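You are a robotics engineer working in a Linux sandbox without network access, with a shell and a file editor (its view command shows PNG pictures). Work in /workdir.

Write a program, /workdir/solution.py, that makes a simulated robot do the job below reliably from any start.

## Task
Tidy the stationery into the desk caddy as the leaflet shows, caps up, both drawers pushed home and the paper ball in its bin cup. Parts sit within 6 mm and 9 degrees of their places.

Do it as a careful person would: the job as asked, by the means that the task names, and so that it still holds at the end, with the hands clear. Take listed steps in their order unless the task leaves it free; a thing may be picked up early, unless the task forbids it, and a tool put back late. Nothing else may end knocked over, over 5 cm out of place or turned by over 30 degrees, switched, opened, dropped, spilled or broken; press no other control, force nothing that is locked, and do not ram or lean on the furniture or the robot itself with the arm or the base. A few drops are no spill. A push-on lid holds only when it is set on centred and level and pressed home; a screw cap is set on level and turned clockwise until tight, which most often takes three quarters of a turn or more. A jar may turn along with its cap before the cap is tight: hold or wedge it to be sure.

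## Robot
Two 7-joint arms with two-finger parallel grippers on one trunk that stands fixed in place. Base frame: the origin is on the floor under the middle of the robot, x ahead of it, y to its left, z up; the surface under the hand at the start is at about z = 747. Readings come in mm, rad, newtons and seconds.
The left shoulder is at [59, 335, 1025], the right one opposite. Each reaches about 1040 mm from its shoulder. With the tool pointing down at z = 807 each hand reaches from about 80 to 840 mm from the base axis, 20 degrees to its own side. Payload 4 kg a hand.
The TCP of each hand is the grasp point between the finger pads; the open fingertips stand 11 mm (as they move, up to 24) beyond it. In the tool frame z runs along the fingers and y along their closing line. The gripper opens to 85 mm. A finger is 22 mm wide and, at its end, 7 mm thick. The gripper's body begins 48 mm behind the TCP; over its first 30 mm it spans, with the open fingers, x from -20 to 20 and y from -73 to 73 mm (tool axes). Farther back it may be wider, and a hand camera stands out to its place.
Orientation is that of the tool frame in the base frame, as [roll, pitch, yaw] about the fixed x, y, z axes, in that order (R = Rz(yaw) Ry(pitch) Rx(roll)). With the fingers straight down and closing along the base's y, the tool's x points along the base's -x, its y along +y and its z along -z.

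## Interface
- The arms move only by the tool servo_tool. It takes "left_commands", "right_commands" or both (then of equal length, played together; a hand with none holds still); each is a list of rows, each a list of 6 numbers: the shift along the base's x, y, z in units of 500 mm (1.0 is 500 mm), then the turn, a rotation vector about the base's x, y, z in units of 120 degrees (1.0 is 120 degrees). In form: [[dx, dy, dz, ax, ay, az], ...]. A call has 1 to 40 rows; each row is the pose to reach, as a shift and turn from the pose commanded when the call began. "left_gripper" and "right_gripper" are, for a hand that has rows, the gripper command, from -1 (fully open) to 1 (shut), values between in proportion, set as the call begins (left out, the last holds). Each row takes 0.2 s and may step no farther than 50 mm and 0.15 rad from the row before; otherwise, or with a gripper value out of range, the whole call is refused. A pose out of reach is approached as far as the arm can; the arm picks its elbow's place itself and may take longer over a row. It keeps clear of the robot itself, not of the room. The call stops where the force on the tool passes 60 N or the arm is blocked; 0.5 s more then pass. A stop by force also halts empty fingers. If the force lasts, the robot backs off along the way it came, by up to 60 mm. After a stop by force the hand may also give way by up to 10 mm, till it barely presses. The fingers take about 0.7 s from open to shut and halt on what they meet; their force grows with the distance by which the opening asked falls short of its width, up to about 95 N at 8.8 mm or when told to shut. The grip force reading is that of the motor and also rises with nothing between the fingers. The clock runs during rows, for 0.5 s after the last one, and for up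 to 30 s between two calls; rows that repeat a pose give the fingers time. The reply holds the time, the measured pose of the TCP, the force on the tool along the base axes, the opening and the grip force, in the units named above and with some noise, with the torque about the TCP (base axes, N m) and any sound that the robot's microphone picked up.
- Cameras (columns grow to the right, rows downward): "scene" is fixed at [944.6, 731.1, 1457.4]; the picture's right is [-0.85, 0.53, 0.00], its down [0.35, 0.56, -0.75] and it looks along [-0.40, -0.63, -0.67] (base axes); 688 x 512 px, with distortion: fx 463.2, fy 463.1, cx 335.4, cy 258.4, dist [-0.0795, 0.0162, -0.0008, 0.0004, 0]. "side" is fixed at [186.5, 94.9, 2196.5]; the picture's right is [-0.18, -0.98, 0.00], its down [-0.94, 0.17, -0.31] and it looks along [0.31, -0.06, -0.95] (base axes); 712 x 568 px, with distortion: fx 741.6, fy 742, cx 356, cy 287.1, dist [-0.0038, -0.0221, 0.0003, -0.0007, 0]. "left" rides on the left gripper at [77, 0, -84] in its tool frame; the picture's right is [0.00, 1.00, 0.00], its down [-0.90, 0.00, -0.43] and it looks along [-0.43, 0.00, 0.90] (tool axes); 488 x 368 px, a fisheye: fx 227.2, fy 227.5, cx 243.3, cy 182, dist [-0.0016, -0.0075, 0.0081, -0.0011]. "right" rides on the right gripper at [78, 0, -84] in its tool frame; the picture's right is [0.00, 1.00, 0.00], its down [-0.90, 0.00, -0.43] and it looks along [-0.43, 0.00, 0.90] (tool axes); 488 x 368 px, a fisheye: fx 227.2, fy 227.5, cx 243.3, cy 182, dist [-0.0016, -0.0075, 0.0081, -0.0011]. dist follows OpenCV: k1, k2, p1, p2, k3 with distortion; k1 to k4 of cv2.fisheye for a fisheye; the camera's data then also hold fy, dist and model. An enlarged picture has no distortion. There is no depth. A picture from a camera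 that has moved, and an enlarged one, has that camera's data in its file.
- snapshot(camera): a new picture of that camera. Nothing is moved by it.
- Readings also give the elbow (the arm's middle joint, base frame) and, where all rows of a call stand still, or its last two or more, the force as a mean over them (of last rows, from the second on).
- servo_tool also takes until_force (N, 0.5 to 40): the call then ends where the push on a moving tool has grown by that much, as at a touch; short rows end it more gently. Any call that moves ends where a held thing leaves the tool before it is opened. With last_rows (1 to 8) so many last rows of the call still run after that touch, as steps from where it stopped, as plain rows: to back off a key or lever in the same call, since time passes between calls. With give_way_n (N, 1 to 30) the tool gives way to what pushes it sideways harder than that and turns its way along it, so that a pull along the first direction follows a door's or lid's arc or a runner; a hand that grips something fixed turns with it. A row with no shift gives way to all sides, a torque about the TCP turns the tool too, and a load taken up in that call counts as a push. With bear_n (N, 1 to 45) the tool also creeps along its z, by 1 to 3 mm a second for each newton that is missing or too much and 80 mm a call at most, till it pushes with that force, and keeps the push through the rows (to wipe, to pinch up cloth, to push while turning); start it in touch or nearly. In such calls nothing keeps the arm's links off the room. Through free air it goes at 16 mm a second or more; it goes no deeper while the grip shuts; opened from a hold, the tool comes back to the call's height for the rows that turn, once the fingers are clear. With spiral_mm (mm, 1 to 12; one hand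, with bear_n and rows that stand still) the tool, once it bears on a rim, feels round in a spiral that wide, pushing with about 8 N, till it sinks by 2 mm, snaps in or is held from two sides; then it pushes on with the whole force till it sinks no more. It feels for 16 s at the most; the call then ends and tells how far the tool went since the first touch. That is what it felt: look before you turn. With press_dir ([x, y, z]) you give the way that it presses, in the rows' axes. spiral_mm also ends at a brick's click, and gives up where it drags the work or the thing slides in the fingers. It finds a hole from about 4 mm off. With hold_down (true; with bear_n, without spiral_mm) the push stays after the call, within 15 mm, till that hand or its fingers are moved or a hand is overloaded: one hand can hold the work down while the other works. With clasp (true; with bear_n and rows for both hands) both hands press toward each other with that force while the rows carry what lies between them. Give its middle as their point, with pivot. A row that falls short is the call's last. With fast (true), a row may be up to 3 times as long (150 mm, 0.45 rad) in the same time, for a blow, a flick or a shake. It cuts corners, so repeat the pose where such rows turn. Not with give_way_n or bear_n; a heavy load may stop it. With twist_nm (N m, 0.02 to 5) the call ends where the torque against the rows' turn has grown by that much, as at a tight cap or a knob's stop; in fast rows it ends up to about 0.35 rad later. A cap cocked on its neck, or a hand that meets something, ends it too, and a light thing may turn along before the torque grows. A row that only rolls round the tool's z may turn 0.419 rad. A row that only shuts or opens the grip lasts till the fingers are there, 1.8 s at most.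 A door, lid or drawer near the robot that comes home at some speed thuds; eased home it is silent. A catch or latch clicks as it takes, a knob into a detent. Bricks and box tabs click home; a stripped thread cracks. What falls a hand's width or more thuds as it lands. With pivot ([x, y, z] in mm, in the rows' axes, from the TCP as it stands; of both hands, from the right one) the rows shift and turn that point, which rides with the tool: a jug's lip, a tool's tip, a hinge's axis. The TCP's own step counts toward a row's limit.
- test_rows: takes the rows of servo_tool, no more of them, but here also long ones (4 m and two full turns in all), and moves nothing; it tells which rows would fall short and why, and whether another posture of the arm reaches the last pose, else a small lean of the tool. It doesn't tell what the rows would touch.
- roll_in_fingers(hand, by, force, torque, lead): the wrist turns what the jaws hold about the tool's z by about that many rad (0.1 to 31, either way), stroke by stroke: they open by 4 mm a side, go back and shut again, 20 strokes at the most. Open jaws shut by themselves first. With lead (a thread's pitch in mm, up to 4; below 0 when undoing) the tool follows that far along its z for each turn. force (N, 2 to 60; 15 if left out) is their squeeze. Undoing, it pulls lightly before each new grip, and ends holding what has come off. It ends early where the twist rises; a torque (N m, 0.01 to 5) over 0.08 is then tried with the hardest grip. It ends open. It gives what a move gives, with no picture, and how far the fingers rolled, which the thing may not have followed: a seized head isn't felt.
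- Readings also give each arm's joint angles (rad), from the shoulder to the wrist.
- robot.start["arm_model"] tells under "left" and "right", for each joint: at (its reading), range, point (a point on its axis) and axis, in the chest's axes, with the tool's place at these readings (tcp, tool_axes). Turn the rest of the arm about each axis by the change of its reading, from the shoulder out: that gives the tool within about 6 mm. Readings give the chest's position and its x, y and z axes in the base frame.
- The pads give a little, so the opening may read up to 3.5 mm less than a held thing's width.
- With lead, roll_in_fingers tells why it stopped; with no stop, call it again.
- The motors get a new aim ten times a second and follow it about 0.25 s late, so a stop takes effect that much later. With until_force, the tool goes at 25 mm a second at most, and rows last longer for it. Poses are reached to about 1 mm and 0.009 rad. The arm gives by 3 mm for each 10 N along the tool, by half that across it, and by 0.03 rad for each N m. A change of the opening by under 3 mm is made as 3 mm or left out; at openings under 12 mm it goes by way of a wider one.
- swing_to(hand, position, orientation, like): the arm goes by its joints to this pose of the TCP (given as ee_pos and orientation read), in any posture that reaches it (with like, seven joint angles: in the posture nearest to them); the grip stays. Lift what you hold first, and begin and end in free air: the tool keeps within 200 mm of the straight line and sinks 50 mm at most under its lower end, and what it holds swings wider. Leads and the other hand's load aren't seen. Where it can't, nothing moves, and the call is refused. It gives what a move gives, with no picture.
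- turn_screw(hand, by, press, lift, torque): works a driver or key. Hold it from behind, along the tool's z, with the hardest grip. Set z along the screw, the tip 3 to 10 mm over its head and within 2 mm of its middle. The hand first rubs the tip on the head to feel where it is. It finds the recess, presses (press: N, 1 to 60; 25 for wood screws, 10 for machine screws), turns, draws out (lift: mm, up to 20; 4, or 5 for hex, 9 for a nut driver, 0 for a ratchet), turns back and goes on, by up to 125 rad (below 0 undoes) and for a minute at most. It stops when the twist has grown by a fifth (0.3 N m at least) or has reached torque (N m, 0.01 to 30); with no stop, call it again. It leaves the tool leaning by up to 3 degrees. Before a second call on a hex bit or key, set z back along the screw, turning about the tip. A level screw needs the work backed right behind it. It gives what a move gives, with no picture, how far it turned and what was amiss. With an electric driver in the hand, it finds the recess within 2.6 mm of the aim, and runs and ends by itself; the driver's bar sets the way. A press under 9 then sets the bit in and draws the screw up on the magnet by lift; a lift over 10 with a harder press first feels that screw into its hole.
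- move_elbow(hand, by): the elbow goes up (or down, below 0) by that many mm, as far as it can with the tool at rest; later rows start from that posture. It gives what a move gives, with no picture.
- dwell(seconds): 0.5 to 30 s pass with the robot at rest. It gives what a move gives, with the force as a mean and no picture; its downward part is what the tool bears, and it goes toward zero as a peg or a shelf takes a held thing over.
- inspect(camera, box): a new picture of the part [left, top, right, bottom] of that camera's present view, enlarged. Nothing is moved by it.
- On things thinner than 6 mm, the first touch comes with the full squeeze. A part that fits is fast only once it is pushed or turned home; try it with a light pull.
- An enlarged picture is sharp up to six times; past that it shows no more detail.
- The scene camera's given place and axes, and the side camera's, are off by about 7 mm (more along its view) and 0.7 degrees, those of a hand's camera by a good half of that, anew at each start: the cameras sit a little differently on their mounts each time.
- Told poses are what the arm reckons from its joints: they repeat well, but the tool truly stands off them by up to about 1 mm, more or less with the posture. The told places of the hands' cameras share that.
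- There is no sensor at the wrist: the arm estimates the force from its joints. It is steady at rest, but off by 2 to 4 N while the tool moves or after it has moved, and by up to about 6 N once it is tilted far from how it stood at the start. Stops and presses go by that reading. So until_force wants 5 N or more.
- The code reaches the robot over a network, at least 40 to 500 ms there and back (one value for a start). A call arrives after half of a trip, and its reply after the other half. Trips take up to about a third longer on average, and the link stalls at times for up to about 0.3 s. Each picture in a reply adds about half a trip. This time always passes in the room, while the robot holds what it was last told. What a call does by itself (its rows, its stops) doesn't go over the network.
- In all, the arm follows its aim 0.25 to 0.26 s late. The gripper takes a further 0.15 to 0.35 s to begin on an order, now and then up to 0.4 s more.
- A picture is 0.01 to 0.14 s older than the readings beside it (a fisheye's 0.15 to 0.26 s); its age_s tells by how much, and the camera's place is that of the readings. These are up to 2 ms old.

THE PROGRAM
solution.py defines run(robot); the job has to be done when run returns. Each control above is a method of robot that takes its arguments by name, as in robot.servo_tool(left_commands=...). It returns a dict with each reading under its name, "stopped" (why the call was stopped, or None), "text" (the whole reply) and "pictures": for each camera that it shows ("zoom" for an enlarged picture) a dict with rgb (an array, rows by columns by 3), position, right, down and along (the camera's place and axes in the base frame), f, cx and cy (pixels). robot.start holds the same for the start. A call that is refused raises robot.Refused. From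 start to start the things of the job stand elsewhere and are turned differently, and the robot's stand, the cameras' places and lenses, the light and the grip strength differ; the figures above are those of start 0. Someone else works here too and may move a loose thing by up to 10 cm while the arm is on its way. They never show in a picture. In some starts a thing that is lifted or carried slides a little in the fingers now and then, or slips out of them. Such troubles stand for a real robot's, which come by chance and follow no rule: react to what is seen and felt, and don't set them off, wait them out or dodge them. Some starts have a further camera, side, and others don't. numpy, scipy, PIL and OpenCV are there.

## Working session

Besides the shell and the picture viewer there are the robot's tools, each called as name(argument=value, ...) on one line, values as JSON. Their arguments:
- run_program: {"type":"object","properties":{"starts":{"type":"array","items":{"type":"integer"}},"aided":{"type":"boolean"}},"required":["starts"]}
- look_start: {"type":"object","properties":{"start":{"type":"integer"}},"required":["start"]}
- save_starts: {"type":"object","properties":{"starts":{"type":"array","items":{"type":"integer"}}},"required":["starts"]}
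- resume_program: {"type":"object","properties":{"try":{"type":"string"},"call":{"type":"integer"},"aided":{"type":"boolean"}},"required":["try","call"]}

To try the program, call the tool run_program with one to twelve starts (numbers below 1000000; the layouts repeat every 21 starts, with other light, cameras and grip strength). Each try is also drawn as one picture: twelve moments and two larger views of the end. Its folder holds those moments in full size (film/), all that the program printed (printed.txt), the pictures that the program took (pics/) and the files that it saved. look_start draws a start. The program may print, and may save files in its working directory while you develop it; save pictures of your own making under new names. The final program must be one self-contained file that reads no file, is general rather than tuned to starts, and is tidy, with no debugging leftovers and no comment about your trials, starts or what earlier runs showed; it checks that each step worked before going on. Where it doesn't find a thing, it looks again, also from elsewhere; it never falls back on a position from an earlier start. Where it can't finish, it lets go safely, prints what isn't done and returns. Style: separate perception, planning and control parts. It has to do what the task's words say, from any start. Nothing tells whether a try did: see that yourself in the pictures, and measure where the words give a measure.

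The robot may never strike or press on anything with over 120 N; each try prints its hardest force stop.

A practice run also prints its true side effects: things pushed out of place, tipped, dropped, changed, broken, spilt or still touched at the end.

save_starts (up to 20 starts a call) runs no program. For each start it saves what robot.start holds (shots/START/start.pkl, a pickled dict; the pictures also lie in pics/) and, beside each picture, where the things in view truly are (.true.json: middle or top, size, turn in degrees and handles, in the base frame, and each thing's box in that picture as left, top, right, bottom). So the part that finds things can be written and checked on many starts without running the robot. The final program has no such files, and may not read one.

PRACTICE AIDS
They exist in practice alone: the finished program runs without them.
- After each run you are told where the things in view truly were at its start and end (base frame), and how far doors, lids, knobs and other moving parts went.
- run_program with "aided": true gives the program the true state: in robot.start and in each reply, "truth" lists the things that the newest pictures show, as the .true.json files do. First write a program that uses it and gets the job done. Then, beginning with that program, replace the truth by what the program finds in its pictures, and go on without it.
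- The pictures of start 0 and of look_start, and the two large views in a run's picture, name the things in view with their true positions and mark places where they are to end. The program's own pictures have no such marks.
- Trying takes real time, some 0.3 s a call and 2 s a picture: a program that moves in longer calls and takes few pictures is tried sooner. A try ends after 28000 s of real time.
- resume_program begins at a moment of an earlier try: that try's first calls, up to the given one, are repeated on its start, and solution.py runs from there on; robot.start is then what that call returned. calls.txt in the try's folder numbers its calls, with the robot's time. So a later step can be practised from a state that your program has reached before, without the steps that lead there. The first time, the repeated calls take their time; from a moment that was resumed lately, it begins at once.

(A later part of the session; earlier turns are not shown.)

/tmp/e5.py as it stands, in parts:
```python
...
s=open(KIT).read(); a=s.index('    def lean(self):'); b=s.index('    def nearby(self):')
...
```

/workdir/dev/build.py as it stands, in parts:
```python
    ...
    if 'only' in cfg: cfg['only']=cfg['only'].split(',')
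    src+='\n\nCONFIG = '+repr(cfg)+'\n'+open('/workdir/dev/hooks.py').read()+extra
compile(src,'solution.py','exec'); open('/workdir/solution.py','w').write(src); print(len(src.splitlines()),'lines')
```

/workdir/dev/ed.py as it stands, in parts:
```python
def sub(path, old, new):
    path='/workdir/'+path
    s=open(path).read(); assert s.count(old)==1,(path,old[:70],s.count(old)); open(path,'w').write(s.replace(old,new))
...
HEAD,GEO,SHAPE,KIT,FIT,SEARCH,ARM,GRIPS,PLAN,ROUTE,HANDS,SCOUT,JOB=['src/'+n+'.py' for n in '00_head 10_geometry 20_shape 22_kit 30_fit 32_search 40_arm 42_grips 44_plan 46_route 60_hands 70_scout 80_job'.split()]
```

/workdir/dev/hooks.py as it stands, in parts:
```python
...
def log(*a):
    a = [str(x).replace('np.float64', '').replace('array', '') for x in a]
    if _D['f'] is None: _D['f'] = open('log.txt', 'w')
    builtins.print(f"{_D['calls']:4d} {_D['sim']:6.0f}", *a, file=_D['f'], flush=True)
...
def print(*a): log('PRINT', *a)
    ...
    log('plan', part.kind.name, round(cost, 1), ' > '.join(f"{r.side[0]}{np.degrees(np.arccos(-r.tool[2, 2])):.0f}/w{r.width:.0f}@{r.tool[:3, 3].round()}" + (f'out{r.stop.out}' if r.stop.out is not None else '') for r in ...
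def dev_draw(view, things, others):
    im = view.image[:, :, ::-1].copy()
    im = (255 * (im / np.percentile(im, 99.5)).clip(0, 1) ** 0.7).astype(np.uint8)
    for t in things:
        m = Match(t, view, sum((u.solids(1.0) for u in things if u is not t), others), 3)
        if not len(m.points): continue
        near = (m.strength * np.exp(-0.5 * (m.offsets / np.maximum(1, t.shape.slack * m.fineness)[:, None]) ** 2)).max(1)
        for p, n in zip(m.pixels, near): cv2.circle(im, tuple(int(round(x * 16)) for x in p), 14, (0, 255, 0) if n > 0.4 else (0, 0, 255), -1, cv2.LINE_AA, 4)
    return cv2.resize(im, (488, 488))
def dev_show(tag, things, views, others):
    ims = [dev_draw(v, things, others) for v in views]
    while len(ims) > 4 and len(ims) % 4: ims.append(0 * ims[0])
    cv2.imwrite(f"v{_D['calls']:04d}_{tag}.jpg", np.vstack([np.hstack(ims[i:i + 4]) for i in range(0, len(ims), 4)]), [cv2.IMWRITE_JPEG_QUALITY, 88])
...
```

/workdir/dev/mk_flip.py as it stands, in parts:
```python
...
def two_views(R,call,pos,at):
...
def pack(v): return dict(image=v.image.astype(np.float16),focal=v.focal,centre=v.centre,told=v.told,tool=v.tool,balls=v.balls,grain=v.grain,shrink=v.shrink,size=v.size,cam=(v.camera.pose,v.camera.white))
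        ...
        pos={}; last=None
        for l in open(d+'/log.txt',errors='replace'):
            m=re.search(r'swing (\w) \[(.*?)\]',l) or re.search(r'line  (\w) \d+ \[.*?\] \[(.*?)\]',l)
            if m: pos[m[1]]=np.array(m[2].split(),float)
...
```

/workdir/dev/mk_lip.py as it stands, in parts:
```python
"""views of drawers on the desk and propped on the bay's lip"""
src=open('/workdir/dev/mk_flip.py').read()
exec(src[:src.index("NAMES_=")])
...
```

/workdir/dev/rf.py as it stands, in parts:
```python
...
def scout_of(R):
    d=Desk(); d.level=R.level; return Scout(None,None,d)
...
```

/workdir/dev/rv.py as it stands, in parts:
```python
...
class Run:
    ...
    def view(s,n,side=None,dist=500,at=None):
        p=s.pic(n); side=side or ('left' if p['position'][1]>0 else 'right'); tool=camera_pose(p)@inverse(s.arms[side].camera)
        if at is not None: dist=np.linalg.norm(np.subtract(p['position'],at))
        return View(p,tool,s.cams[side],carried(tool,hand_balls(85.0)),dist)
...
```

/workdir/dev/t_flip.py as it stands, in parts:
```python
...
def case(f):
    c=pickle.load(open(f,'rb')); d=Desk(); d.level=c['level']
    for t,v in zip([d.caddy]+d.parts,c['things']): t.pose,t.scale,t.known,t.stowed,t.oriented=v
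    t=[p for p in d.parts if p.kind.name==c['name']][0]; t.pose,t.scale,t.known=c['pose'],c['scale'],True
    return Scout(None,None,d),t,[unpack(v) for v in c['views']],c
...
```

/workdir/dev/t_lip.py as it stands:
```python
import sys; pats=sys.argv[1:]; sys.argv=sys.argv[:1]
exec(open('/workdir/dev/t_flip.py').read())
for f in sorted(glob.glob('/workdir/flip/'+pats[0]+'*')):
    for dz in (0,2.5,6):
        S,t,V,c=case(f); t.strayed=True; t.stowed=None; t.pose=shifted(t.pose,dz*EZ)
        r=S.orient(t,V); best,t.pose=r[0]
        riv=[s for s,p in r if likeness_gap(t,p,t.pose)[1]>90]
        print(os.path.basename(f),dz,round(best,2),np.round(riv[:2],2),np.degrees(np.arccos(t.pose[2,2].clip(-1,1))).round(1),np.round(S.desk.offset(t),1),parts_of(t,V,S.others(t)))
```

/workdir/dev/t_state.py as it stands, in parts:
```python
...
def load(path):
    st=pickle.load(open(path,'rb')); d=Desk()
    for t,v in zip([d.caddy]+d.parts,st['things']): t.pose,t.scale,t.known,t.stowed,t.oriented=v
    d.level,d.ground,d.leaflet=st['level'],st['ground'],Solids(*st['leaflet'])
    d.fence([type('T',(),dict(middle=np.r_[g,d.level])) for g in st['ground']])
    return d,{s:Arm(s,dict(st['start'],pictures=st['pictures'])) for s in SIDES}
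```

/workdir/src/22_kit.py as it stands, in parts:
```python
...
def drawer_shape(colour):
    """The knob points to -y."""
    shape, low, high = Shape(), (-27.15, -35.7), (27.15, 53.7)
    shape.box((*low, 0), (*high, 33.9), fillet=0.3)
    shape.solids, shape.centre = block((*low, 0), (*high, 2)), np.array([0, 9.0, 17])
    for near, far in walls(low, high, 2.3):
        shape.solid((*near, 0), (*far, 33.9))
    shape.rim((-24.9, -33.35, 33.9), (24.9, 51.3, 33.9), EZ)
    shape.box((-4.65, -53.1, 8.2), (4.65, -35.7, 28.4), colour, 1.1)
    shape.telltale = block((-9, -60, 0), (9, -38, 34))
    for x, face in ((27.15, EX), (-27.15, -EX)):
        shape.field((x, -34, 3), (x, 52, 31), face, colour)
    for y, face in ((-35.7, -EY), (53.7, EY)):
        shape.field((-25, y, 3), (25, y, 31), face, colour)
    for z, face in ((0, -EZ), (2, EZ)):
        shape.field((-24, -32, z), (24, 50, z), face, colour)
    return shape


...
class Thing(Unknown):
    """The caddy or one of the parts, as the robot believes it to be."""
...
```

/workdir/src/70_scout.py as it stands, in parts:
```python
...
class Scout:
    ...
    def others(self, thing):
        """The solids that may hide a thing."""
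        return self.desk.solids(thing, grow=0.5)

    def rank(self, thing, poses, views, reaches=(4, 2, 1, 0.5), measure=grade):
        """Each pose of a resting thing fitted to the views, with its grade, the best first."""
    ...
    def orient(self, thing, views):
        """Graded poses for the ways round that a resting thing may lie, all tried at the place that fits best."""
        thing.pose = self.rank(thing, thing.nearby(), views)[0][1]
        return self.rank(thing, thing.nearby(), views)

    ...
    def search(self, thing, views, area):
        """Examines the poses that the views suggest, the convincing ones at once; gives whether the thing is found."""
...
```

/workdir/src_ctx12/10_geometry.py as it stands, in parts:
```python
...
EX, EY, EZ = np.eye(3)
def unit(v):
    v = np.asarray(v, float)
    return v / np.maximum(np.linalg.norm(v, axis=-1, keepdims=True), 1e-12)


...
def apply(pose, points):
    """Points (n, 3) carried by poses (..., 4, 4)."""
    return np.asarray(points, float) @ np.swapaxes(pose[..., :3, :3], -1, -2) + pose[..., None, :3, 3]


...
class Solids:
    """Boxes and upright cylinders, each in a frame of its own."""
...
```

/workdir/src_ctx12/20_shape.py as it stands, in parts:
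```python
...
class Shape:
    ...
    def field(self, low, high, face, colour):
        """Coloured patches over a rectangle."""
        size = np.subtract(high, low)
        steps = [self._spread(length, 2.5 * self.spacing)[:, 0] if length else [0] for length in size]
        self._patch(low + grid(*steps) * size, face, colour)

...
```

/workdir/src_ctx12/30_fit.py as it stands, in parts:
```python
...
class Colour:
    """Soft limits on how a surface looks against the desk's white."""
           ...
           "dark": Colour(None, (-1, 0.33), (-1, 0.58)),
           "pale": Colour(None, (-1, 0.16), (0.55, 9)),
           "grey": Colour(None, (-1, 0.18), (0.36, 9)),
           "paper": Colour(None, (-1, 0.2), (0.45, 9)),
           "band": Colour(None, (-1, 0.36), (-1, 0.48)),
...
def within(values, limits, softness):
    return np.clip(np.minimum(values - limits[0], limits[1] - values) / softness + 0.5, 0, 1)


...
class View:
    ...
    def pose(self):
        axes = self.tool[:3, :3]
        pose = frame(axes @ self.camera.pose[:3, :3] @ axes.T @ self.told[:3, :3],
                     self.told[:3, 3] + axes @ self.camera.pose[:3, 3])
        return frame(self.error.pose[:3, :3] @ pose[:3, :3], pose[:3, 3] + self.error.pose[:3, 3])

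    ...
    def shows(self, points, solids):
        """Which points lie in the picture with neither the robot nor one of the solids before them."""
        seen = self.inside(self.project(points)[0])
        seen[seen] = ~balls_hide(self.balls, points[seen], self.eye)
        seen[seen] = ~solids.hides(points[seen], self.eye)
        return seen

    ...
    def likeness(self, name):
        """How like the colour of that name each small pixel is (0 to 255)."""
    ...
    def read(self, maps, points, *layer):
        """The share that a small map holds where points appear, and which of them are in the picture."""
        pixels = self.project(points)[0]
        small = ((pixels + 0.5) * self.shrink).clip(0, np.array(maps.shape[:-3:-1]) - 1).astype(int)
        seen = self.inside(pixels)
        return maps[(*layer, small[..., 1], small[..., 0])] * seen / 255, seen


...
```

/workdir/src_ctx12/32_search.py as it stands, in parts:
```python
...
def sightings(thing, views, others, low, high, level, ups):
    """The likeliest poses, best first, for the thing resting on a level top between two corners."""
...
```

View /workdir/my/a.png

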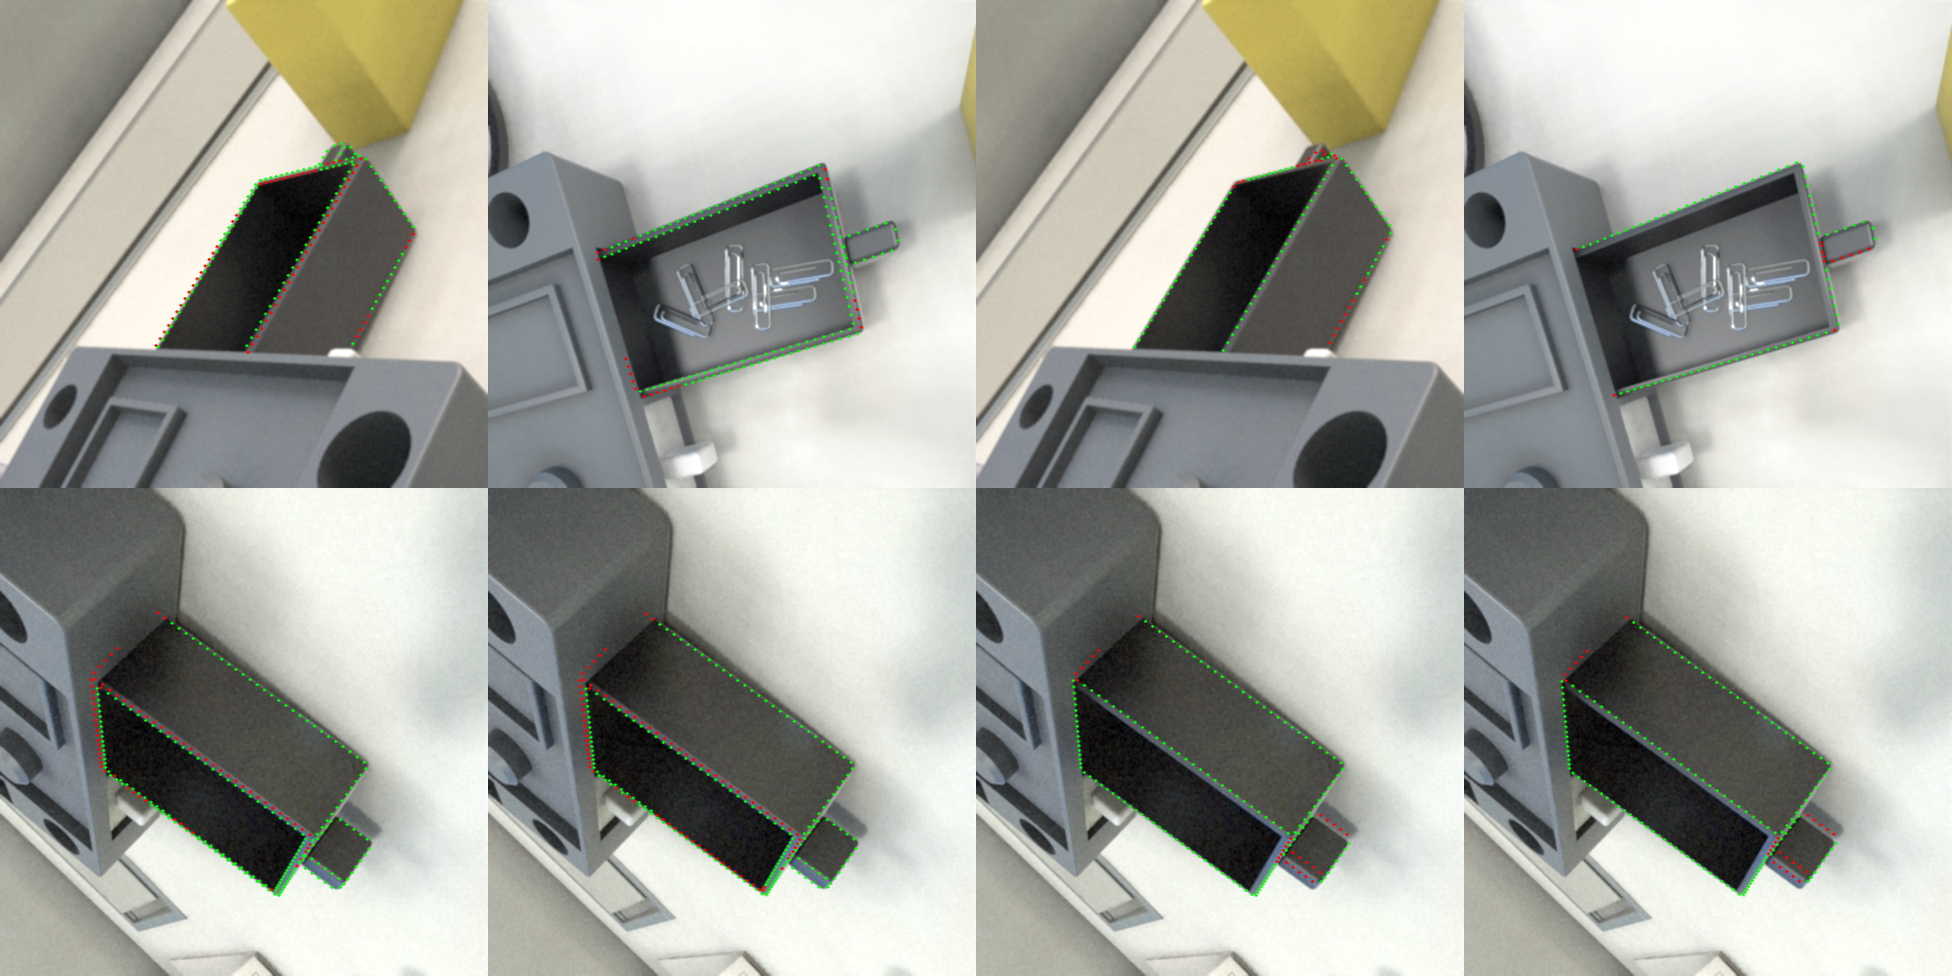

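```bash
cd /workdir && cat > /tmp/e2.py <<'EOF'
exec(open('/workdir/dev/ed.py').read())
sub(KIT,'''    """The knob points to -y."""''','''    """The knob points to -y. Its underside shows none of the clips and deep shadows that its inside does."""''')
sub(KIT,'''    for z, face in ((0, -EZ), (2, EZ)):
        shape.field((-24, -32, z), (24, 50, z), face, colour)
''','''    shape.field((-24, -32, 2), (24, 50, 2), EZ, colour)
    shape.field((-19, -27, 0), (19, 45, 0), -EZ, "blank " + colour)
''')
sub(FIT,'''           "pale": Colour(''','''           "blank dark": Colour(None, (-1, 0.33), (0.1, 0.58), (-1, 0.2), 2),
           "pale": Colour(''')
sub(FIT,'''           "paper": Colour(''','''           "blank grey": Colour(None, (-1, 0.18), (0.36, 9), (-1, 0.2), 2),
           "paper": Colour(''')
EOF
python3 /tmp/e2.py; grep -n "def colour" -A4 src/20_shape.py; grep -n "def field" -A8 src/20_shape.py; python3 dev/build.py >/dev/null
cat > dev/mk_side.py <<'EOF'
"""views of drawers lying on a side (run 038) """
src=open('/workdir/dev/mk_flip.py').read()
exec(src[:src.index("NAMES_=")])
exec(open('/workdir/dev/hooks.py').read().split('def dev_draw')[1].split('def dev_show')[0].join(['def dev_draw','']))
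ims=[]
for d in RUNS:
    if int(os.path.basename(d)[:3]) not in (38,44): continue
    R=Run(d); states=[pickle.load(open(f,'rb')) for f in sorted(glob.glob(d+'/state*'))]; pos={}; at={}
    for l in open(d+'/log.txt',errors='replace'):
        m=re.search(r'swing (\w) \[(.*?)\]',l) or re.search(r'line  (\w) \d+ \[.*?\] \[(.*?)\]',l)
        if m: pos[m[1]]=np.array(m[2].split(),float)
        m=re.match(r' *(\d+) +\d+ search +(\w+ drawer) \[\(\((.*?)\), \(\[(.*?)\]',l)
        if m and float(m[3])>at.get(m[2],(0,))[0]: at[m[2]]=float(m[3]),np.array(m[4].split(','),float)
        m=re.match(r' *(\d+) +\d+ examine (\w+ drawer) False.*tilt 90$',l.rstrip())
        if m:
            call=int(m[1]); st=([s for s in states if s['calls']<=call])[-1]; mid=at[m[2]][1]
            views=two_views(R,call,pos,mid)
            if not views: continue
            S=scout_of(R); t=Thing(KINDS[m[2]],None,R.scale)
            P=sightings(t,views,Solids(),mid[:2]-20,mid[:2]+20,R.level,[EX,-EX])
            g,t.pose=S.rank(t,P,views)[0]; t.strayed=True; g,t.pose=S.orient(t,views)[0]
            print(d,call,m[2],round(g,2)); ims+=[cv2.resize(dev_draw(v,[t],Solids()),(380,380)) for v in views]
            pickle.dump(dict(run=os.path.basename(d),call=call,where='side',name=m[2],pose=t.pose,scale=R.scale,level=R.level,things=[(a,b,i==0,None,e) for i,(a,b,c,_,e) in enumerate(st['things'])],views=[pack(v) for v in views]),open(f'/workdir/flip/drawer_side_{os.path.basename(d)}_{call}.pkl','wb'))
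while len(ims)%4: ims.append(0*ims[0])
cv2.imwrite('/workdir/my/a.png',np.vstack([np.hstack(ims[i:i+4]) for i in range(0,len(ims),4)]))
EOF
export OMP_NUM_THREADS=1; (python3 dev/mk_side.py 2>&1 | tail; python3 dev/t_flip.py drawer_side drawer_desk) > /tmp/o1.txt & sed -i 's/for dz in (0,2.5,6):/for dz in (0,):/' dev/t_lip.py; python3 dev/t_lip.py drawer_lip; wait; cat /tmp/o1.txt
```

```text
25:    def colour(self):
26-        """The colour of most of it."""
27-        names, counts = np.unique(self.colours, return_counts=True)
28-        return names[counts.argmax()]
29-
80:    def field(self, low, high, face, colour):
81-        """Coloured patches over a rectangle."""
82-        size = np.subtract(high, low)
83-        steps = [self._spread(length, 2.5 * self.spacing)[:, 0] if length else [0] for length in size]
84-        self._patch(low + grid(*steps) * size, face, colour)
85-
86-    def sleeve(self, centre, radius, bottom, top, colour):
87-        """Coloured patches round a cylinder."""
88-        angle = 2 * np.pi * self._spread(2 * np.pi * radius, 2 * self.spacing)
drawer_lip_048_start178_371.pkl 0 0.7 [0.47 0.46] 4.2 [92.5  3.   4.3] sup 0.61 dark 0.97/105 blank dark 0.00/0
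drawer_lip_048_start178_375.pkl 0 0.64 [0.43 0.38] 3.8 [93.1  3.3  3.8] sup 0.49 dark 0.87/132 blank dark 0.00/0
drawer_lip_048_start184_320.pkl 0 0.29 [0.28 0.27] 1.7 [ 59.6   0.1 179.9] sup 0.41 grey 0.95/128 blank grey 0.00/0
drawer_lip_048_start184_443.pkl 0 0.56 [0.37 0.37] 3.7 [92.2  2.8  3.8] sup 0.55 dark 0.85/197 blank dark 0.00/0
drawer_lip_048_start184_447.pkl 0 0.58 [0.4 0.4] 3.4 [92.3  3.5  3.5] sup 0.46 dark 0.93/150 blank dark 0.00/0
drawer_lip_048_start184_450.pkl 0 0.62 [0.41 0.41] 3.9 [92.4  5.2  4. ] sup 0.58 dark 0.93/104 blank dark 0.00/0
drawer_lip_048_start184_454.pkl 0 0.57 [0.39 0.39] 3.5 [92.4  3.6  3.6] sup 0.48 dark 0.94/150 blank dark 0.00/0
drawer_lip_048_start185_284.pkl 0 0.71 [0.47 0.46] 4.0 [96.6  5.5  4.7] sup 0.59 grey 0.94/168 blank grey 0.00/0
Traceback (most recent call last):
  File "/workdir/dev/mk_side.py", line 17, in <module>
    views=two_views(R,call,pos,mid)
  File "<string>", line 4, in two_views
  File "<string>", line 30, in num
IndexError: list index out of rangeTraceback (most recent call last):
  File "/workdir/dev/t_flip.py", line 20, in <module>
    M.sort(key=lambda m:m[0]); print(pat,len(M),'margin pct',np.percentile([m[0] for m in M],[0,10,50,90]).round(2),'grade',np.percentile([m[1] for m in M],[0,10,50,90]).round(2))
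                                                             ~~~~~~~~~~~~~^^^^^^^^^^^^^^^^^^^^^^^^^^^^^^^^
    return _quantile_unchecked(
        a, q, axis, out, overwrite_input, method, keepdims, weights)
    return _ureduce(a,
                    func=_quantile_ureduce_func,
    ...<5 lines>...
                    overwrite_input=overwrite_input,
                    method=method)
    r = func(a, **kwargs)
    result = _quantile(arr,
                       quantiles=q,
    ...<2 lines>...
                       out=out,
                       weights=wgt)
    slices_having_nans = np.isnan(arr[-1, ...])
                                  ~~~^^^^^^^^^
IndexError: index -1 is out of bounds for axis 0 with size 0
```

```bash
cd /workdir && for d in keep/038* keep/044* ; do echo $d $(ls $d/pics 2>/dev/null| wc -l) $(ls runs/$(basename $d)/pics 2>/dev/null | wc -l); done; cat dev/x_flat.py; df -h /workdir | tail -1; cat > dev/t_under.py <<'EOF'
src=open('/workdir/dev/mk_flip.py').read()
exec(src[:src.index("NAMES_=")])
R=Run('048_start185'); ims=[]
for call in (320,340,354,368):
    k=R.nums.index(R.num(call))
    for n in (R.nums[k-1:k+1] if call<350 else R.nums[k-3:k+1:2]):
        v=R.view(n,'right',at=np.array([560,0,800.]) if call<350 else np.array([600,-110,785.]))
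        a=cv2.resize(v.image[:,:,::-1].astype(np.uint8),(240,240)); b=cv2.resize(v.likeness('blank grey'),(240,240))
        ims.append(np.vstack([a,np.dstack([b]*3)]))
cv2.imwrite('/workdir/my/a.png',np.hstack(ims))
EOF
OMP_NUM_THREADS=1 python3 dev/t_under.py; OMP_NUM_THREADS=1 python3 dev/t_flip.py drawer_desk
```

```text
keep/038_start120 0 0
keep/038_start122 0 0
keep/038_start123 0 0
keep/038_start124 0 0
keep/044_start126 570 570
keep/044_start127 518 518
keep/044_start128 484 484
keep/044_start129 478 478
keep/044_start131 518 518

# practice only: lay parts down on other faces to try the recovery
_F = dict(done=set(), rng=None)
Tidier.TRIES, Tidier.ROUNDS, Tidier.PATIENCE = 5, 1, 4200.0
_old_put_away = Tidier.put_away
def _flat_put_away(self, part):
    if _F['rng'] is None: _F['rng'] = np.random.default_rng(int(_D['start']['pictures']['left']['rgb'].sum()))
    rng, name = _F['rng'], part.kind.name
    ups = {'staple box': [-EZ], 'memo block': [EX, -EX, -EZ], 'punch': [-EZ, -EZ, EY, -EY], 'stapler': [-EZ, -EZ, EY, -EY], 'paste stick': [EY, EY, -EZ]}.get(name)
    if ups and part not in _F['done']:
        _F['done'].add(part)
        up = ups[rng.integers(len(ups))]
        self.scout.locate(part)
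        def goals():
            spots, costs = self.planner.spots(part, self.desk.footprint(self.desk.caddy.pose))
            return [Stop(shifted(pose, spot), cost) for pose in part.resting(up, np.arange(12) * np.pi / 6) for spot, cost in zip(spots[:6], costs)]
        self.bring(part, goals)
        self.mover.rise('left'); self.mover.rise('right')
        log('DROP', name, up, part.middle.round())
        part.pose = shifted(part.resting(part.kind.ups[0], np.zeros(1))[0], np.r_[part.middle[:2] + rng.uniform(-30, 30, 2), self.desk.level])
        part.lose()
    _old_put_away(self, part)
Tidier.put_away = _flat_put_away
/dev/vda        252G   29G   53G  35% /
drawer_desk 110 margin pct [-0.03  0.23  0.3   0.36] grade [0.   0.7  0.81 0.87]
    0.15 [0.15 0.16 0.18] drawer_desk_031_start89_109.pkl sup 0.71 dark 0.00/12 blank dark 0.00/0
    0.01 [0.01 0.01 0.01] drawer_desk_024_start68_254.pkl sup 0.05 dark 0.00/83 blank dark 0.00/0
    0.16 [0.16 0.16 0.17] drawer_desk_035_start110_113.pkl sup 0.74 grey 0.01/21 blank grey 0.00/0
    0.0 [0. 0. 0.] drawer_desk_024_start68_138.pkl sup 0.00 grey 0.00/0 blank grey 0.00/0
```

View /workdir/my/a.png

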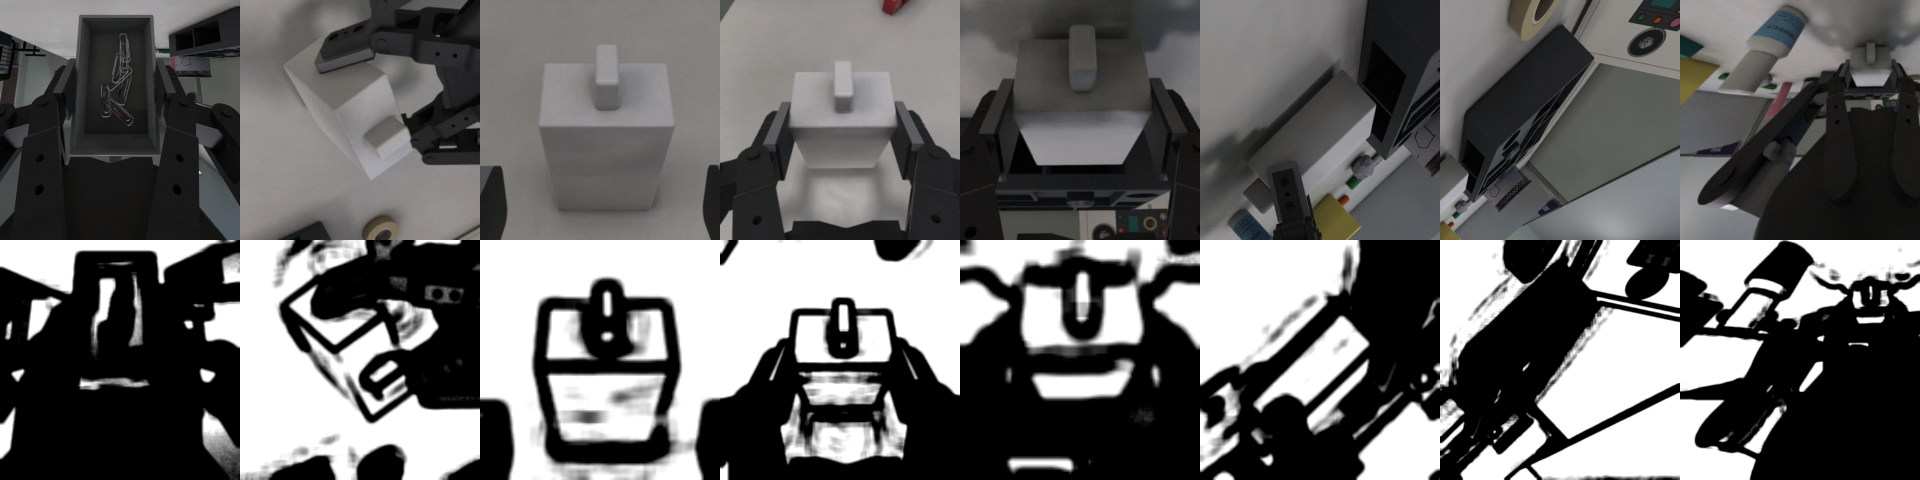

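```bash
cd /workdir; for s in "183 822 850" "184 861 890" "185 988 1015"; do set -- $s; echo == $1; awk -v a=$2 -v b=$3 '$1>=a && $1<=b' runs/048_start$1/log.txt | grep -av ' swing\| glance\| line ' | cut -c1-240; done; for s in "183 1426 1700" "184 1315 1375" "185 1559 1700"; do set -- $s; echo == $1; awk -v a=$2 -v b=$3 '$1>=a && $1<=b' runs/048_start$1/log.txt | grep -av ' swing\| glance\| line \|\[\] $' | cut -c1-220; done
```

```text
== 183
 822   1552 SETBACK paste stick the paste stick slipped out of the fingers | err [  2.43  -0.2  -57.35] dyaw -85 tilt 0
 822   1552 PRINT Setback: the paste stick slipped out of the fingers
 833   1564 search  paste stick [((0.1), ([ 710., -101.,  806.]), 0), ((0.1), ([709., -56., 806.]), 0), ((0.09), ([675., -94., 806.]), 0)] 
 833   1564 search  paste stick [] 
 833   1564 search  paste stick [((0.75), ([694., -66., 824.]), 163), ((0.71), ([687., -66., 826.]), 168), ((0.69), ([690., -57., 851.]), 19)] 
 839   1583 examine paste stick False [(0.44), (0.43), (0.35), (0.2), (0.18), (0.11)] 174 | err [ 1.16 -5.15 -1.14] dyaw 9 tilt 0
 843   1593 examine paste stick False [(0.82), (0.81), (0.81), (0.73), (0.65), (0.56)] 180 | err [-0.25 -0.38 -0.  ] dyaw 6 tilt 0
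 846   1598 examine paste stick False [(0.8), (0.8), (0.79), (0.79), (0.79), (0.7)] 179 | err [-0.43 -0.41 -0.07] dyaw 0 tilt 0
== 184
 861   1487 SETBACK paste stick the paste stick slipped out of the fingers | err [  0.14   0.29 -10.92] dyaw 100 tilt 0
 861   1487 PRINT Setback: the paste stick slipped out of the fingers
 870   1497 search  paste stick [((0.07), ([ 619., -266.,  802.]), 0), ((0.06), ([ 604., -260.,  802.]), 0), ((0.05), ([ 595., -242.,  802.]), 0)] 
 870   1497 search  paste stick [((0.02), ([ 598., -252.,  767.]), 90), ((0.02), ([ 596., -240.,  767.]), 90)] 
 870   1497 search  paste stick [((0.87), ([ 617., -242.,  805.]), 1)] 
 877   1514 examine paste stick False [(0.82), (0.82), (0.81), (0.39), (0.07), (0.06)] 0 | err [-0.59  0.24 -0.7 ] dyaw -5 tilt 0
 881   1522 examine paste stick False [(0.82), (0.81), (0.81), (0.19), (0.16), (0.12)] 180 | err [-0.64  0.29 -0.36] dyaw 173 tilt 0
 884   1526 examine paste stick False [(0.82), (0.82), (0.82), (0.82), (0.82), (0.81)] 180 | err [-0.59  0.29 -0.51] dyaw 168 tilt 0
 886   1526 examine paste stick True [(0.84)] 180 | err [-0.5   0.02 -0.57] dyaw 167 tilt 0
 886   1526 belied  paste stick 0.84 0.84 
 889   1526 plan paste stick 6.7 r30/w24@[ 605. -240.  853.] > r60/w24@[500. 113. 779.] > l60/w24@[500. 207. 779.] > l30/w24@[ 606. -239.  854.]out0 rt 1452
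== 185
 988   2135 SETBACK paste stick the paste stick slipped out of the fingers | err [ -0.82  -0.77 -39.49] dyaw -2 tilt 0
 988   2135 PRINT Setback: the paste stick slipped out of the fingers
 997   2148 search  paste stick [((0.08), ([ 779., -272.,  796.]), 0), ((0.06), ([ 796., -274.,  796.]), 0), ((0.03), ([ 815., -253.,  796.]), 0)] 
 997   2148 search  paste stick [((0.04), ([ 778., -274.,  762.]), 90)] 
 997   2148 search  paste stick [((0.84), ([ 792., -254.,  803.]), 2), ((0.78), ([ 791., -252.,  808.]), 178), ((0.76), ([ 794., -259.,  807.]), 171)] 
1001   2160 examine paste stick False [(0.71), (0.71), (0.34), (0.1), (0.09), (0.08)] 179 | err [-0.88 -2.88  1.95] dyaw -179 tilt 0
1005   2170 examine paste stick False [(0.75), (0.74), (0.72), (0.28), (0.23), (0.22)] 179 | err [-0.97 -2.45  0.11] dyaw -172 tilt 0
1009   2177 examine paste stick False [(0.74), (0.73), (0.72), (0.27), (0.26), (0.22)] 180 | err [-1.1  -2.17 -0.26] dyaw -165 tilt 0
1011   2177 examine paste stick True [(0.71)] 179 | err [-0.58 -2.45 -0.  ] dyaw -160 tilt 0
1011   2177 belied  paste stick 0.72 0.71 
1014   2177 plan paste stick 7.3 r30/w25@[ 786. -262.  847.] > r60/w25@[ 496. -279.  773.] > r30/w25@[ 548. -369.  778.] > r60/w25@[ 780. -263.  858.]out0 rt 1744
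== 183
1426   2720 SETBACK paper ball the paper ball slipped out of the fingers | err [  0.97  -0.32 -11.71] dyaw 89 tilt 0
1426   2720 PRINT Setback: the paper ball slipped out of the fingers
1435   2730 search  paper ball [((0.36), ([739., -79., 776.]), 0), ((0.33), ([866., -77., 776.]), 0), ((0.27), ([864., -88., 775.]), 0)] 
1435   2730 search  paper ball [((0.35), ([739., -79., 775.]), 0), ((0.33), ([866., -77., 776.]), 0), ((0.33), ([695., -68., 875.]), 0)] 
1435   2730 search  paper ball [((0.23), ([ 668., -120.,  825.]), 0), ((0.21), ([ 640., -124.,  825.]), 0), ((0.2), ([734., -81., 824.]), 0)] 
1435   2730 search  paper ball [((0.55), ([695., -61., 818.]), 0), ((0.2), ([ 631., -164.,  818.]), 0), ((0.19), ([734., -60., 817.]), 0)] 
1435   2730 search  paper ball [((0.35), ([740., -79., 781.]), 0)] 
1442   2746 examine paper ball False [(0.37)] 0 | err [-44.4   18.82  37.7 ] dyaw 71 tilt 20
1446   2753 examine paper ball False [(0.35)] 0 | err [-43.38  20.18  37.94] dyaw 74 tilt 20
1449   2756 examine paper ball False [(0.39)] 0 | err [-42.44  21.8   39.29] dyaw 74 tilt 20
1456   2767 examine paper ball False [(0.36)] 0 | err [ 0.72  0.97 -2.4 ] dyaw 69 tilt 20
1459   2771 examine paper ball False [(0.36)] 0 | err [ 1.11  0.52 -1.67] dyaw 71 tilt 20
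1462   2774 examine paper ball False [(0.36)] 0 | err [ 1.15  0.46 -1.17] dyaw 70 tilt 20
1472   2794 examine paper ball False [(0.27)] 0 | err [127.54   3.74  -5.53] dyaw 72 tilt 20
1476   2800 examine paper ball False [(0.24)] 0 | err [126.88   4.01  -5.75] dyaw 75 tilt 20
1484   2812 examine paper ball False [(0.18)] 0 | err [-35.41   9.54  96.46] dyaw 75 tilt 20
1522   2870 search  paper ball [((0.34), ([738., -77., 776.]), 0), ((0.28), ([ 906., -552.,  775.]), 0), ((0.23), ([ 927., -551.,  775.]), 0)] 
1522   2870 search  paper ball [((0.53), ([ 550., -163.,  840.]), 0), ((0.47), ([ 464., -404.,  777.]), 0), ((0.47), ([ 549., -141.,  836.]), 0)] 
1522   2870 search  paper ball [((0.49), ([ 552., -174.,  825.]), 0), ((0.48), ([ 551., -141.,  825.]), 0)] 
1522   2870 search  paper ball [((0.51), ([ 552., -144.,  817.]), 0), ((0.49), ([ 553., -173.,  818.]), 0), ((0.37), ([ 597., -146.,  817.]), 0)] 
1522   2870 search  paper ball [((0.58), ([ 555., -181.,  781.]), 0), ((0.37), ([ 788., -112.,  781.]), 0), ((0.33), ([738., -78., 781.]), 0)] 
1530   2897 examine paper ball False [(0.19)] 0 | err [-180.51 -107.77    1.67] dyaw 71 tilt 20
1536   2908 examine paper ball False [(0.26)] 0 | err [-187.8   -82.9    60.07] dyaw 63 tilt 20
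1547   2935 examine paper ball False [(0.29)] 0 | err [-183.39  -59.81   37.87] dyaw 74 tilt 20
1550   2939 examine paper ball False [(0.3)] 1 | err [-182.91  -60.02   37.16] dyaw 74 tilt 20
1554   2948 examine paper ball False [(0.32)] 1 | err [-182.93  -60.09   36.6 ] dyaw 75 tilt 20
1558   2953 examine paper ball False [(0.34)] 1 | err [-190.32  -95.69   45.75] dyaw 70 tilt 20
1563   2964 examine paper ball False [(0.25)] 1 | err [-191.89  -92.76   47.6 ] dyaw 85 tilt 20
1571   2978 examine paper ball False [(0.27)] 0 | err [-274.79 -325.95   -2.43] dyaw 66 tilt 20
1579   2993 examine paper ball False [(0.16)] 0 | err [-184.44  -59.95   56.8 ] dyaw 68 tilt 20
1579   2993 SETBACK paper ball the paper ball isn't to be seen | err [ 10.97 -10.32  82.29] dyaw 91 tilt 20
1579   2993 PRINT Setback: the paper ball isn't to be seen
1619   3056 search  paper ball [((0.39), ([ 768., -125.,  775.]), 0), ((0.35), ([ 461., -391.,  775.]), 0), ((0.34), ([ 894., -553.,  775.]), 0)] 
1619   3056 search  paper ball [((0.48), ([ 549., -142.,  831.]), 0), ((0.48), ([ 546., -162.,  846.]), 0), ((0.46), ([ 549., -150.,  833.]), 0)] 
1619   3056 search  paper ball [((0.48), ([ 552., -173.,  825.]), 0), ((0.47), ([ 550., -141.,  825.]), 0), ((0.42), ([ 583., -175.,  824.]), 0)] 
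1619   3056 search  paper ball [((0.51), ([ 550., -171.,  817.]), 0), ((0.47), ([ 552., -144.,  817.]), 0), ((0.42), ([ 585., -175.,  818.]), 0)] 
1619   3056 search  paper ball [((0.39), ([ 767., -126.,  781.]), 0), ((0.34), ([736., -77., 781.]), 0), ((0.29), ([ 590., -186.,  781.]), 0)] 
1627   3082 examine paper ball False [(0.45)] 0 | err [-182.48  -91.     37.  ] dyaw 70 tilt 20
1632   3092 examine paper ball False [(0.46)] 0 | err [-181.52  -92.91   34.29] dyaw 77 tilt 20
1642   3112 examine caddy True [(0.75)] 0 | err [ 0.68 -0.69 -1.26] dyaw 0 tilt 0 s 0.9615/0.960 foot 759.0
1642   3112 HAUL caddy [-40.  60.   0.   0.   0.   0.] | err [ 0.68 -0.69 -1.26] dyaw 0 tilt 0 s 0.9615/0.960 foot 759.0
1675   3178 examine caddy True [(0.64)] 0 | err [ 0.79  0.11 -1.3 ] dyaw 0 tilt 0 s 0.9615/0.960 foot 759.0
1675   3178 HAULED caddy [ 5.41 -8.74  0.06 -0.01  0.13  4.92] | err [ 0.79  0.11 -1.3 ] dyaw 0 tilt 0 s 0.9615/0.960 foot 759.0
1683   3193 examine paper ball True [(0.34)] 0 | err [-146.92 -138.59   33.86] dyaw 107 tilt 0
1687   3201 examine paper ball True [(0.51)] 0 | err [-172.26 -114.44   33.25] dyaw 127 tilt 0
1687   3201 plan paper ball inf  rt 2603
1687   3201 SETBACK paper ball no way to move the paper ball | err [-172.26 -114.44   33.25] dyaw 127 tilt 0
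1687   3201 PRINT Setback: no way to move the paper ball
1693   3213 examine paper ball True [(0.61)] 0 | err [-183.14 -115.33   32.43] dyaw 126 tilt 0
== 184
1315   2262 SETBACK paper ball the paper ball slipped out of the fingers | err [ -1.95  -0.05 -11.68] dyaw 113 tilt 1
1315   2262 PRINT Setback: the paper ball slipped out of the fingers
1325   2274 search  paper ball [((0.37), ([ 524., -346.,  771.]), 0), ((0.28), ([ 560., -232.,  771.]), 0)] 
1325   2274 search  paper ball [((0.39), ([ 587., -149.,  816.]), 0), ((0.37), ([ 586., -151.,  825.]), 0), ((0.36), ([ 524., -344.,  781.]), 0)] 
1325   2274 search  paper ball [((0.39), ([ 586., -150.,  822.]), 0)] 
1325   2274 search  paper ball [((0.4), ([ 587., -149.,  814.]), 0), ((0.18), ([ 564., -232.,  815.]), 0)] 
1325   2274 search  paper ball [((0.27), ([ 559., -232.,  777.]), 0)] 
1331   2286 examine paper ball False [(0.39)] 0 | err [-0.81  0.53 -0.33] dyaw -173 tilt 54
1334   2289 examine paper ball False [(0.38)] 0 | err [-0.95  0.74 -0.67] dyaw -175 tilt 54
1337   2292 examine paper ball False [(0.39)] 0 | err [-0.88  0.87 -0.85] dyaw -175 tilt 54
1345   2306 examine paper ball False [(0.23)] 0 | err [29.38 86.02 37.3 ] dyaw -26 tilt 54
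1350   2313 examine paper ball False [(0.19)] 0 | err [ -41.48 -119.39   -4.77] dyaw -18 tilt 54
1357   2324 examine paper ball False [(0.49)] 0 | err [-0.43  0.72 -4.16] dyaw 5 tilt 54
1359   2324 examine paper ball True [(0.71)] 0 | err [-0.52  0.45 -4.32] dyaw 10 tilt 54
1369   2340 examine caddy True [(0.67)] 0 | err [-1.19 -0.49  0.03] dyaw -0 tilt 0 s 0.9837/0.991 foot 754.0
1369   2340 HAUL caddy [-80. 120.   0.   0.   0.   0.] | err [-1.19 -0.49  0.03] dyaw -0 tilt 0 s 0.9837/0.991 foot 754.0
1369   2340 blocker paper ball | err [-0.52  0.45 -4.32] dyaw 10 tilt 54
1373   2344 examine paper ball True [(0.67)] 0 | err [-0.77  0.54 -4.73] dyaw 11 tilt 54
1373   2344 plan paper ball inf  rt 2132
1373   2344 SETBACK paper ball no way to move the paper ball | err [-0.77  0.54 -4.73] dyaw 11 tilt 54
1373   2344 PRINT Setback: no way to move the paper ball
1375   2344 examine paper ball True [(0.67)] 0 | err [-0.54  0.4  -4.91] dyaw -12 tilt 54
== 185
1559   3293 SETBACK paper ball the paper ball slipped out of the fingers | err [  0.27  -0.86 -11.71] dyaw 47 tilt 20
1559   3293 PRINT Setback: the paper ball slipped out of the fingers
1568   3305 search  paper ball [((0.19), ([ 664., -205.,  766.]), 0), ((0.19), ([ 642., -188.,  766.]), 0), ((0.12), ([ 637., -214.,  766.]), 0)] 
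1568   3305 search  paper ball [((0.31), ([ 693., -238.,  824.]), 0), ((0.2), ([ 664., -205.,  767.]), 0)] 
1568   3305 search  paper ball [((0.31), ([ 694., -237.,  817.]), 0)] 
1568   3305 search  paper ball [((0.32), ([ 693., -234.,  809.]), 0)] 
1568   3305 search  paper ball [((0.18), ([ 753., -313.,  771.]), 0), ((0.14), ([ 705., -274.,  772.]), 0), ((0.13), ([ 800., -277.,  772.]), 0)] 
1572   3314 examine paper ball False [(0.35)] 0 | err [-61.3   75.61  42.58] dyaw 40 tilt 43
1576   3323 examine paper ball False [(0.33)] 1 | err [-61.21  75.58  42.53] dyaw 36 tilt 43
1580   3332 examine paper ball False [(0.27)] 1 | err [-61.85  76.25  41.9 ] dyaw 41 tilt 43
1588   3346 examine paper ball False [(0.23)] 0 | err [-61.67  72.61  57.59] dyaw 35 tilt 43
1596   3363 examine paper ball False [(0.11)] 0 | err [-86.2  112.99   2.17] dyaw 36 tilt 43
1639   3444 search  paper ball [((0.39), ([ 973., -192.,  766.]), 0), ((0.28), ([ 957., -203.,  766.]), 0), ((0.27), ([ 866., -129.,  766.]), 0)] 
1639   3444 search  paper ball [((0.21), ([ 688., -313.,  818.]), 0), ((0.19), ([ 707., -340.,  818.]), 0), ((0.18), ([ 713., -325.,  818.]), 0)] 
1639   3444 search  paper ball [((0.3), ([ 741., -133.,  810.]), 0), ((0.27), ([ 751., -145.,  810.]), 0), ((0.22), ([ 694., -313.,  810.]), 0)] 
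1639   3444 search  paper ball [((0.33), ([ 751., -312.,  771.]), 0), ((0.21), ([ 678., -228.,  772.]), 0), ((0.2), ([ 713., -321.,  772.]), 0)] 
1646   3468 examine paper ball False [(0.33)] 0 | err [-2.33 -0.09  0.51] dyaw -57 tilt 43
1650   3476 examine paper ball False [(0.33)] 0 | err [-2.51  0.24 -0.81] dyaw -51 tilt 43
1653   3480 examine paper ball False [(0.33)] 0 | err [-2.5   0.16 -2.38] dyaw -51 tilt 43
1665   3507 examine paper ball False [(0.36)] 0 | err [211.11 121.99  -0.84] dyaw 38 tilt 43
1668   3511 examine paper ball False [(0.42)] 0 | err [209.06 121.97  -0.22] dyaw 41 tilt 43
1671   3515 examine paper ball False [(0.45)] 0 | err [207.58 121.87   0.73] dyaw 44 tilt 43
1677   3526 examine paper ball True [(0.47)] 0 | err [208.61 121.52   0.26] dyaw 42 tilt 43
1685   3541 examine caddy True [(0.61)] 0 | err [-0.6  -0.82  0.64] dyaw 0 tilt 0 s 1.0064/1.006 foot 747.0
1685   3541 HAUL caddy [-60.  20.   0.   0.   0.   0.] | err [-0.6  -0.82  0.64] dyaw 0 tilt 0 s 1.0064/1.006 foot 747.0
```

```bash
cd /workdir && cat > dev/t_label.py <<'EOF'
import sys; sys.argv=sys.argv[:1]
exec(open('/workdir/dev/t_flip.py').read())
ims=[]; rows=[]
fs=sorted(glob.glob('/workdir/flip/stick_desk*'))+sorted(glob.glob('/workdir/flip/stick_fell*'))
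Z=np.arange(8,90,3)
for i,f in enumerate(fs):
    S,t,V,c=case(f); g,t.pose=S.rank(t,[t.pose],V)[0]
    if g<0.5: continue
    row=np.zeros((len(Z),4))
    for v in V:
        a=np.arange(24)*np.pi/12
        for k,z in enumerate(Z):
            n=np.c_[np.cos(a),np.sin(a),0*a]; p=apply(t.pose,(12.35*n+z*EZ)*t.scale); n=n@t.pose[:3,:3].T
            seen=np.sum(n*unit(v.eye-p),1)>0.25; seen[seen]=v.shows(p[seen],S.others(t))
            sat=cv2.cvtColor(v.small,cv2.COLOR_RGB2HSV)[...,1]
            row[k]+=v.read(v.likeness('pink collar'),p[seen])[0].sum(),v.read(v.likeness('pale'),p[seen])[0].sum(),v.read(255*within(sat,(-1,0.2),0.08),p[seen])[0].sum(),seen.sum()
    rows.append(row[:,:3]/np.maximum(row[:,3:],1))
    if i%8==0: ims.append(cv2.resize(np.clip(V[0].image[:,:,::-1]*200/V[0].camera.white.mean(),0,255).astype(np.uint8),(270,270)))
rows=np.array(rows)
for k,z in enumerate(Z): print(z,np.percentile(rows[:,k,0],[10,50,90]).round(2),np.percentile(rows[:,k,2],[10,50,90]).round(2))
cv2.imwrite('/workdir/my/a.png',np.hstack(ims))
EOF
OMP_NUM_THREADS=1 python3 dev/t_label.py
```

```text
8 [0.98 1.   1.  ] [0.   0.   0.04]
11 [0.98 1.   1.  ] [0.   0.   0.04]
14 [0.98 1.   1.  ] [0.   0.   0.04]
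17 [0.97 1.   1.  ] [0.   0.   0.05]
20 [0.78 0.94 1.  ] [0.   0.08 0.26]
23 [0.12 0.4  0.81] [0.19 0.6  0.88]
26 [0.12 0.38 0.81] [0.19 0.62 0.88]
29 [0.12 0.38 0.81] [0.19 0.62 0.88]
32 [0.12 0.38 0.81] [0.19 0.62 0.88]
35 [0.12 0.38 0.81] [0.19 0.62 0.88]
38 [0.12 0.38 0.81] [0.19 0.62 0.87]
41 [0.16 0.38 0.81] [0.19 0.62 0.84]
44 [0.16 0.39 0.81] [0.19 0.62 0.84]
47 [0.14 0.38 0.81] [0.19 0.62 0.86]
50 [0.12 0.39 0.81] [0.19 0.62 0.88]
53 [0.13 0.39 0.78] [0.22 0.62 0.87]
56 [0.17 0.38 0.78] [0.22 0.62 0.84]
59 [0.15 0.4  0.78] [0.22 0.62 0.86]
62 [0.61 0.85 1.  ] [0.   0.19 0.42]
65 [0.96 1.   1.  ] [0.   0.   0.06]
68 [0.99 1.   1.  ] [0.   0.   0.03]
71 [0.99 1.   1.  ] [0.   0.   0.03]
74 [1. 1. 1.] [0.   0.   0.01]
77 [1. 1. 1.] [0.   0.   0.02]
80 [0.99 1.   1.  ] [0.   0.   0.03]
83 [0.97 1.   1.  ] [0.   0.   0.04]
86 [1. 1. 1.] [0.   0.   0.01]
89 [0.99 1.   1.  ] [0.   0.   0.01]
```

View /workdir/my/a.png

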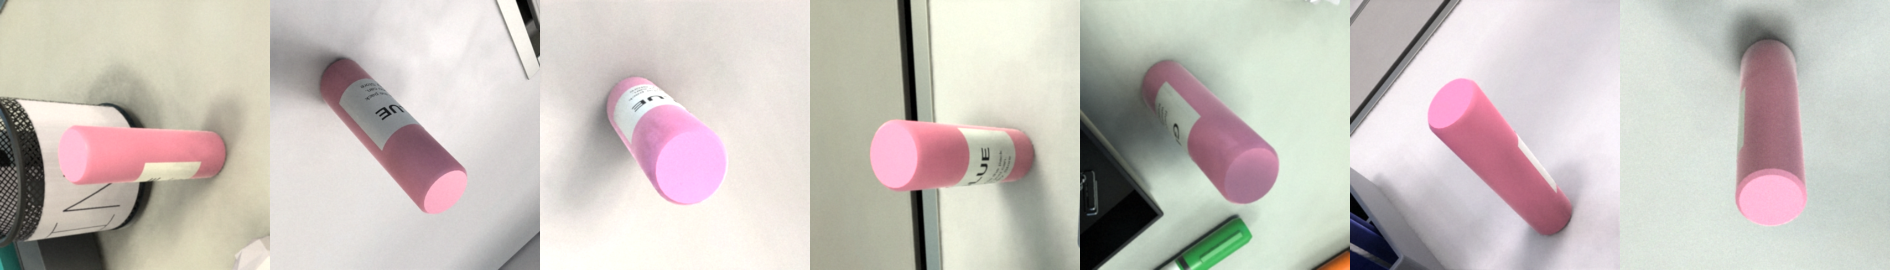

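```bash
cd /workdir && python3 - <<'EOF'
import cv2,numpy as np
fs=['runs/048_start183/v1462_examine.jpg','runs/048_start184/v1337_examine.jpg','runs/048_start185/v1653_examine.jpg']
cv2.imwrite('my/a.png',np.vstack([cv2.resize(cv2.imread(f),(1400,350)) for f in fs]))
EOF
for f in runs/0[34]*/log.txt; do grep -a -B3 'DONE paper ball' $f | grep -a 'examine paper ball True' | tail -1 | sed 's/.*\[(\([0-9.]*\)).*/\1/'; done | sort -n | tr '\n' ' '
```

```text
0.49 0.54 0.59 0.59 0.62 0.64 0.65 0.65 0.65 0.65 0.66 0.67 0.67 0.68 0.69 0.69 0.7 0.7 0.7 0.71 0.71 0.71 0.72 0.72 0.73 0.74 0.75 0.78 
```

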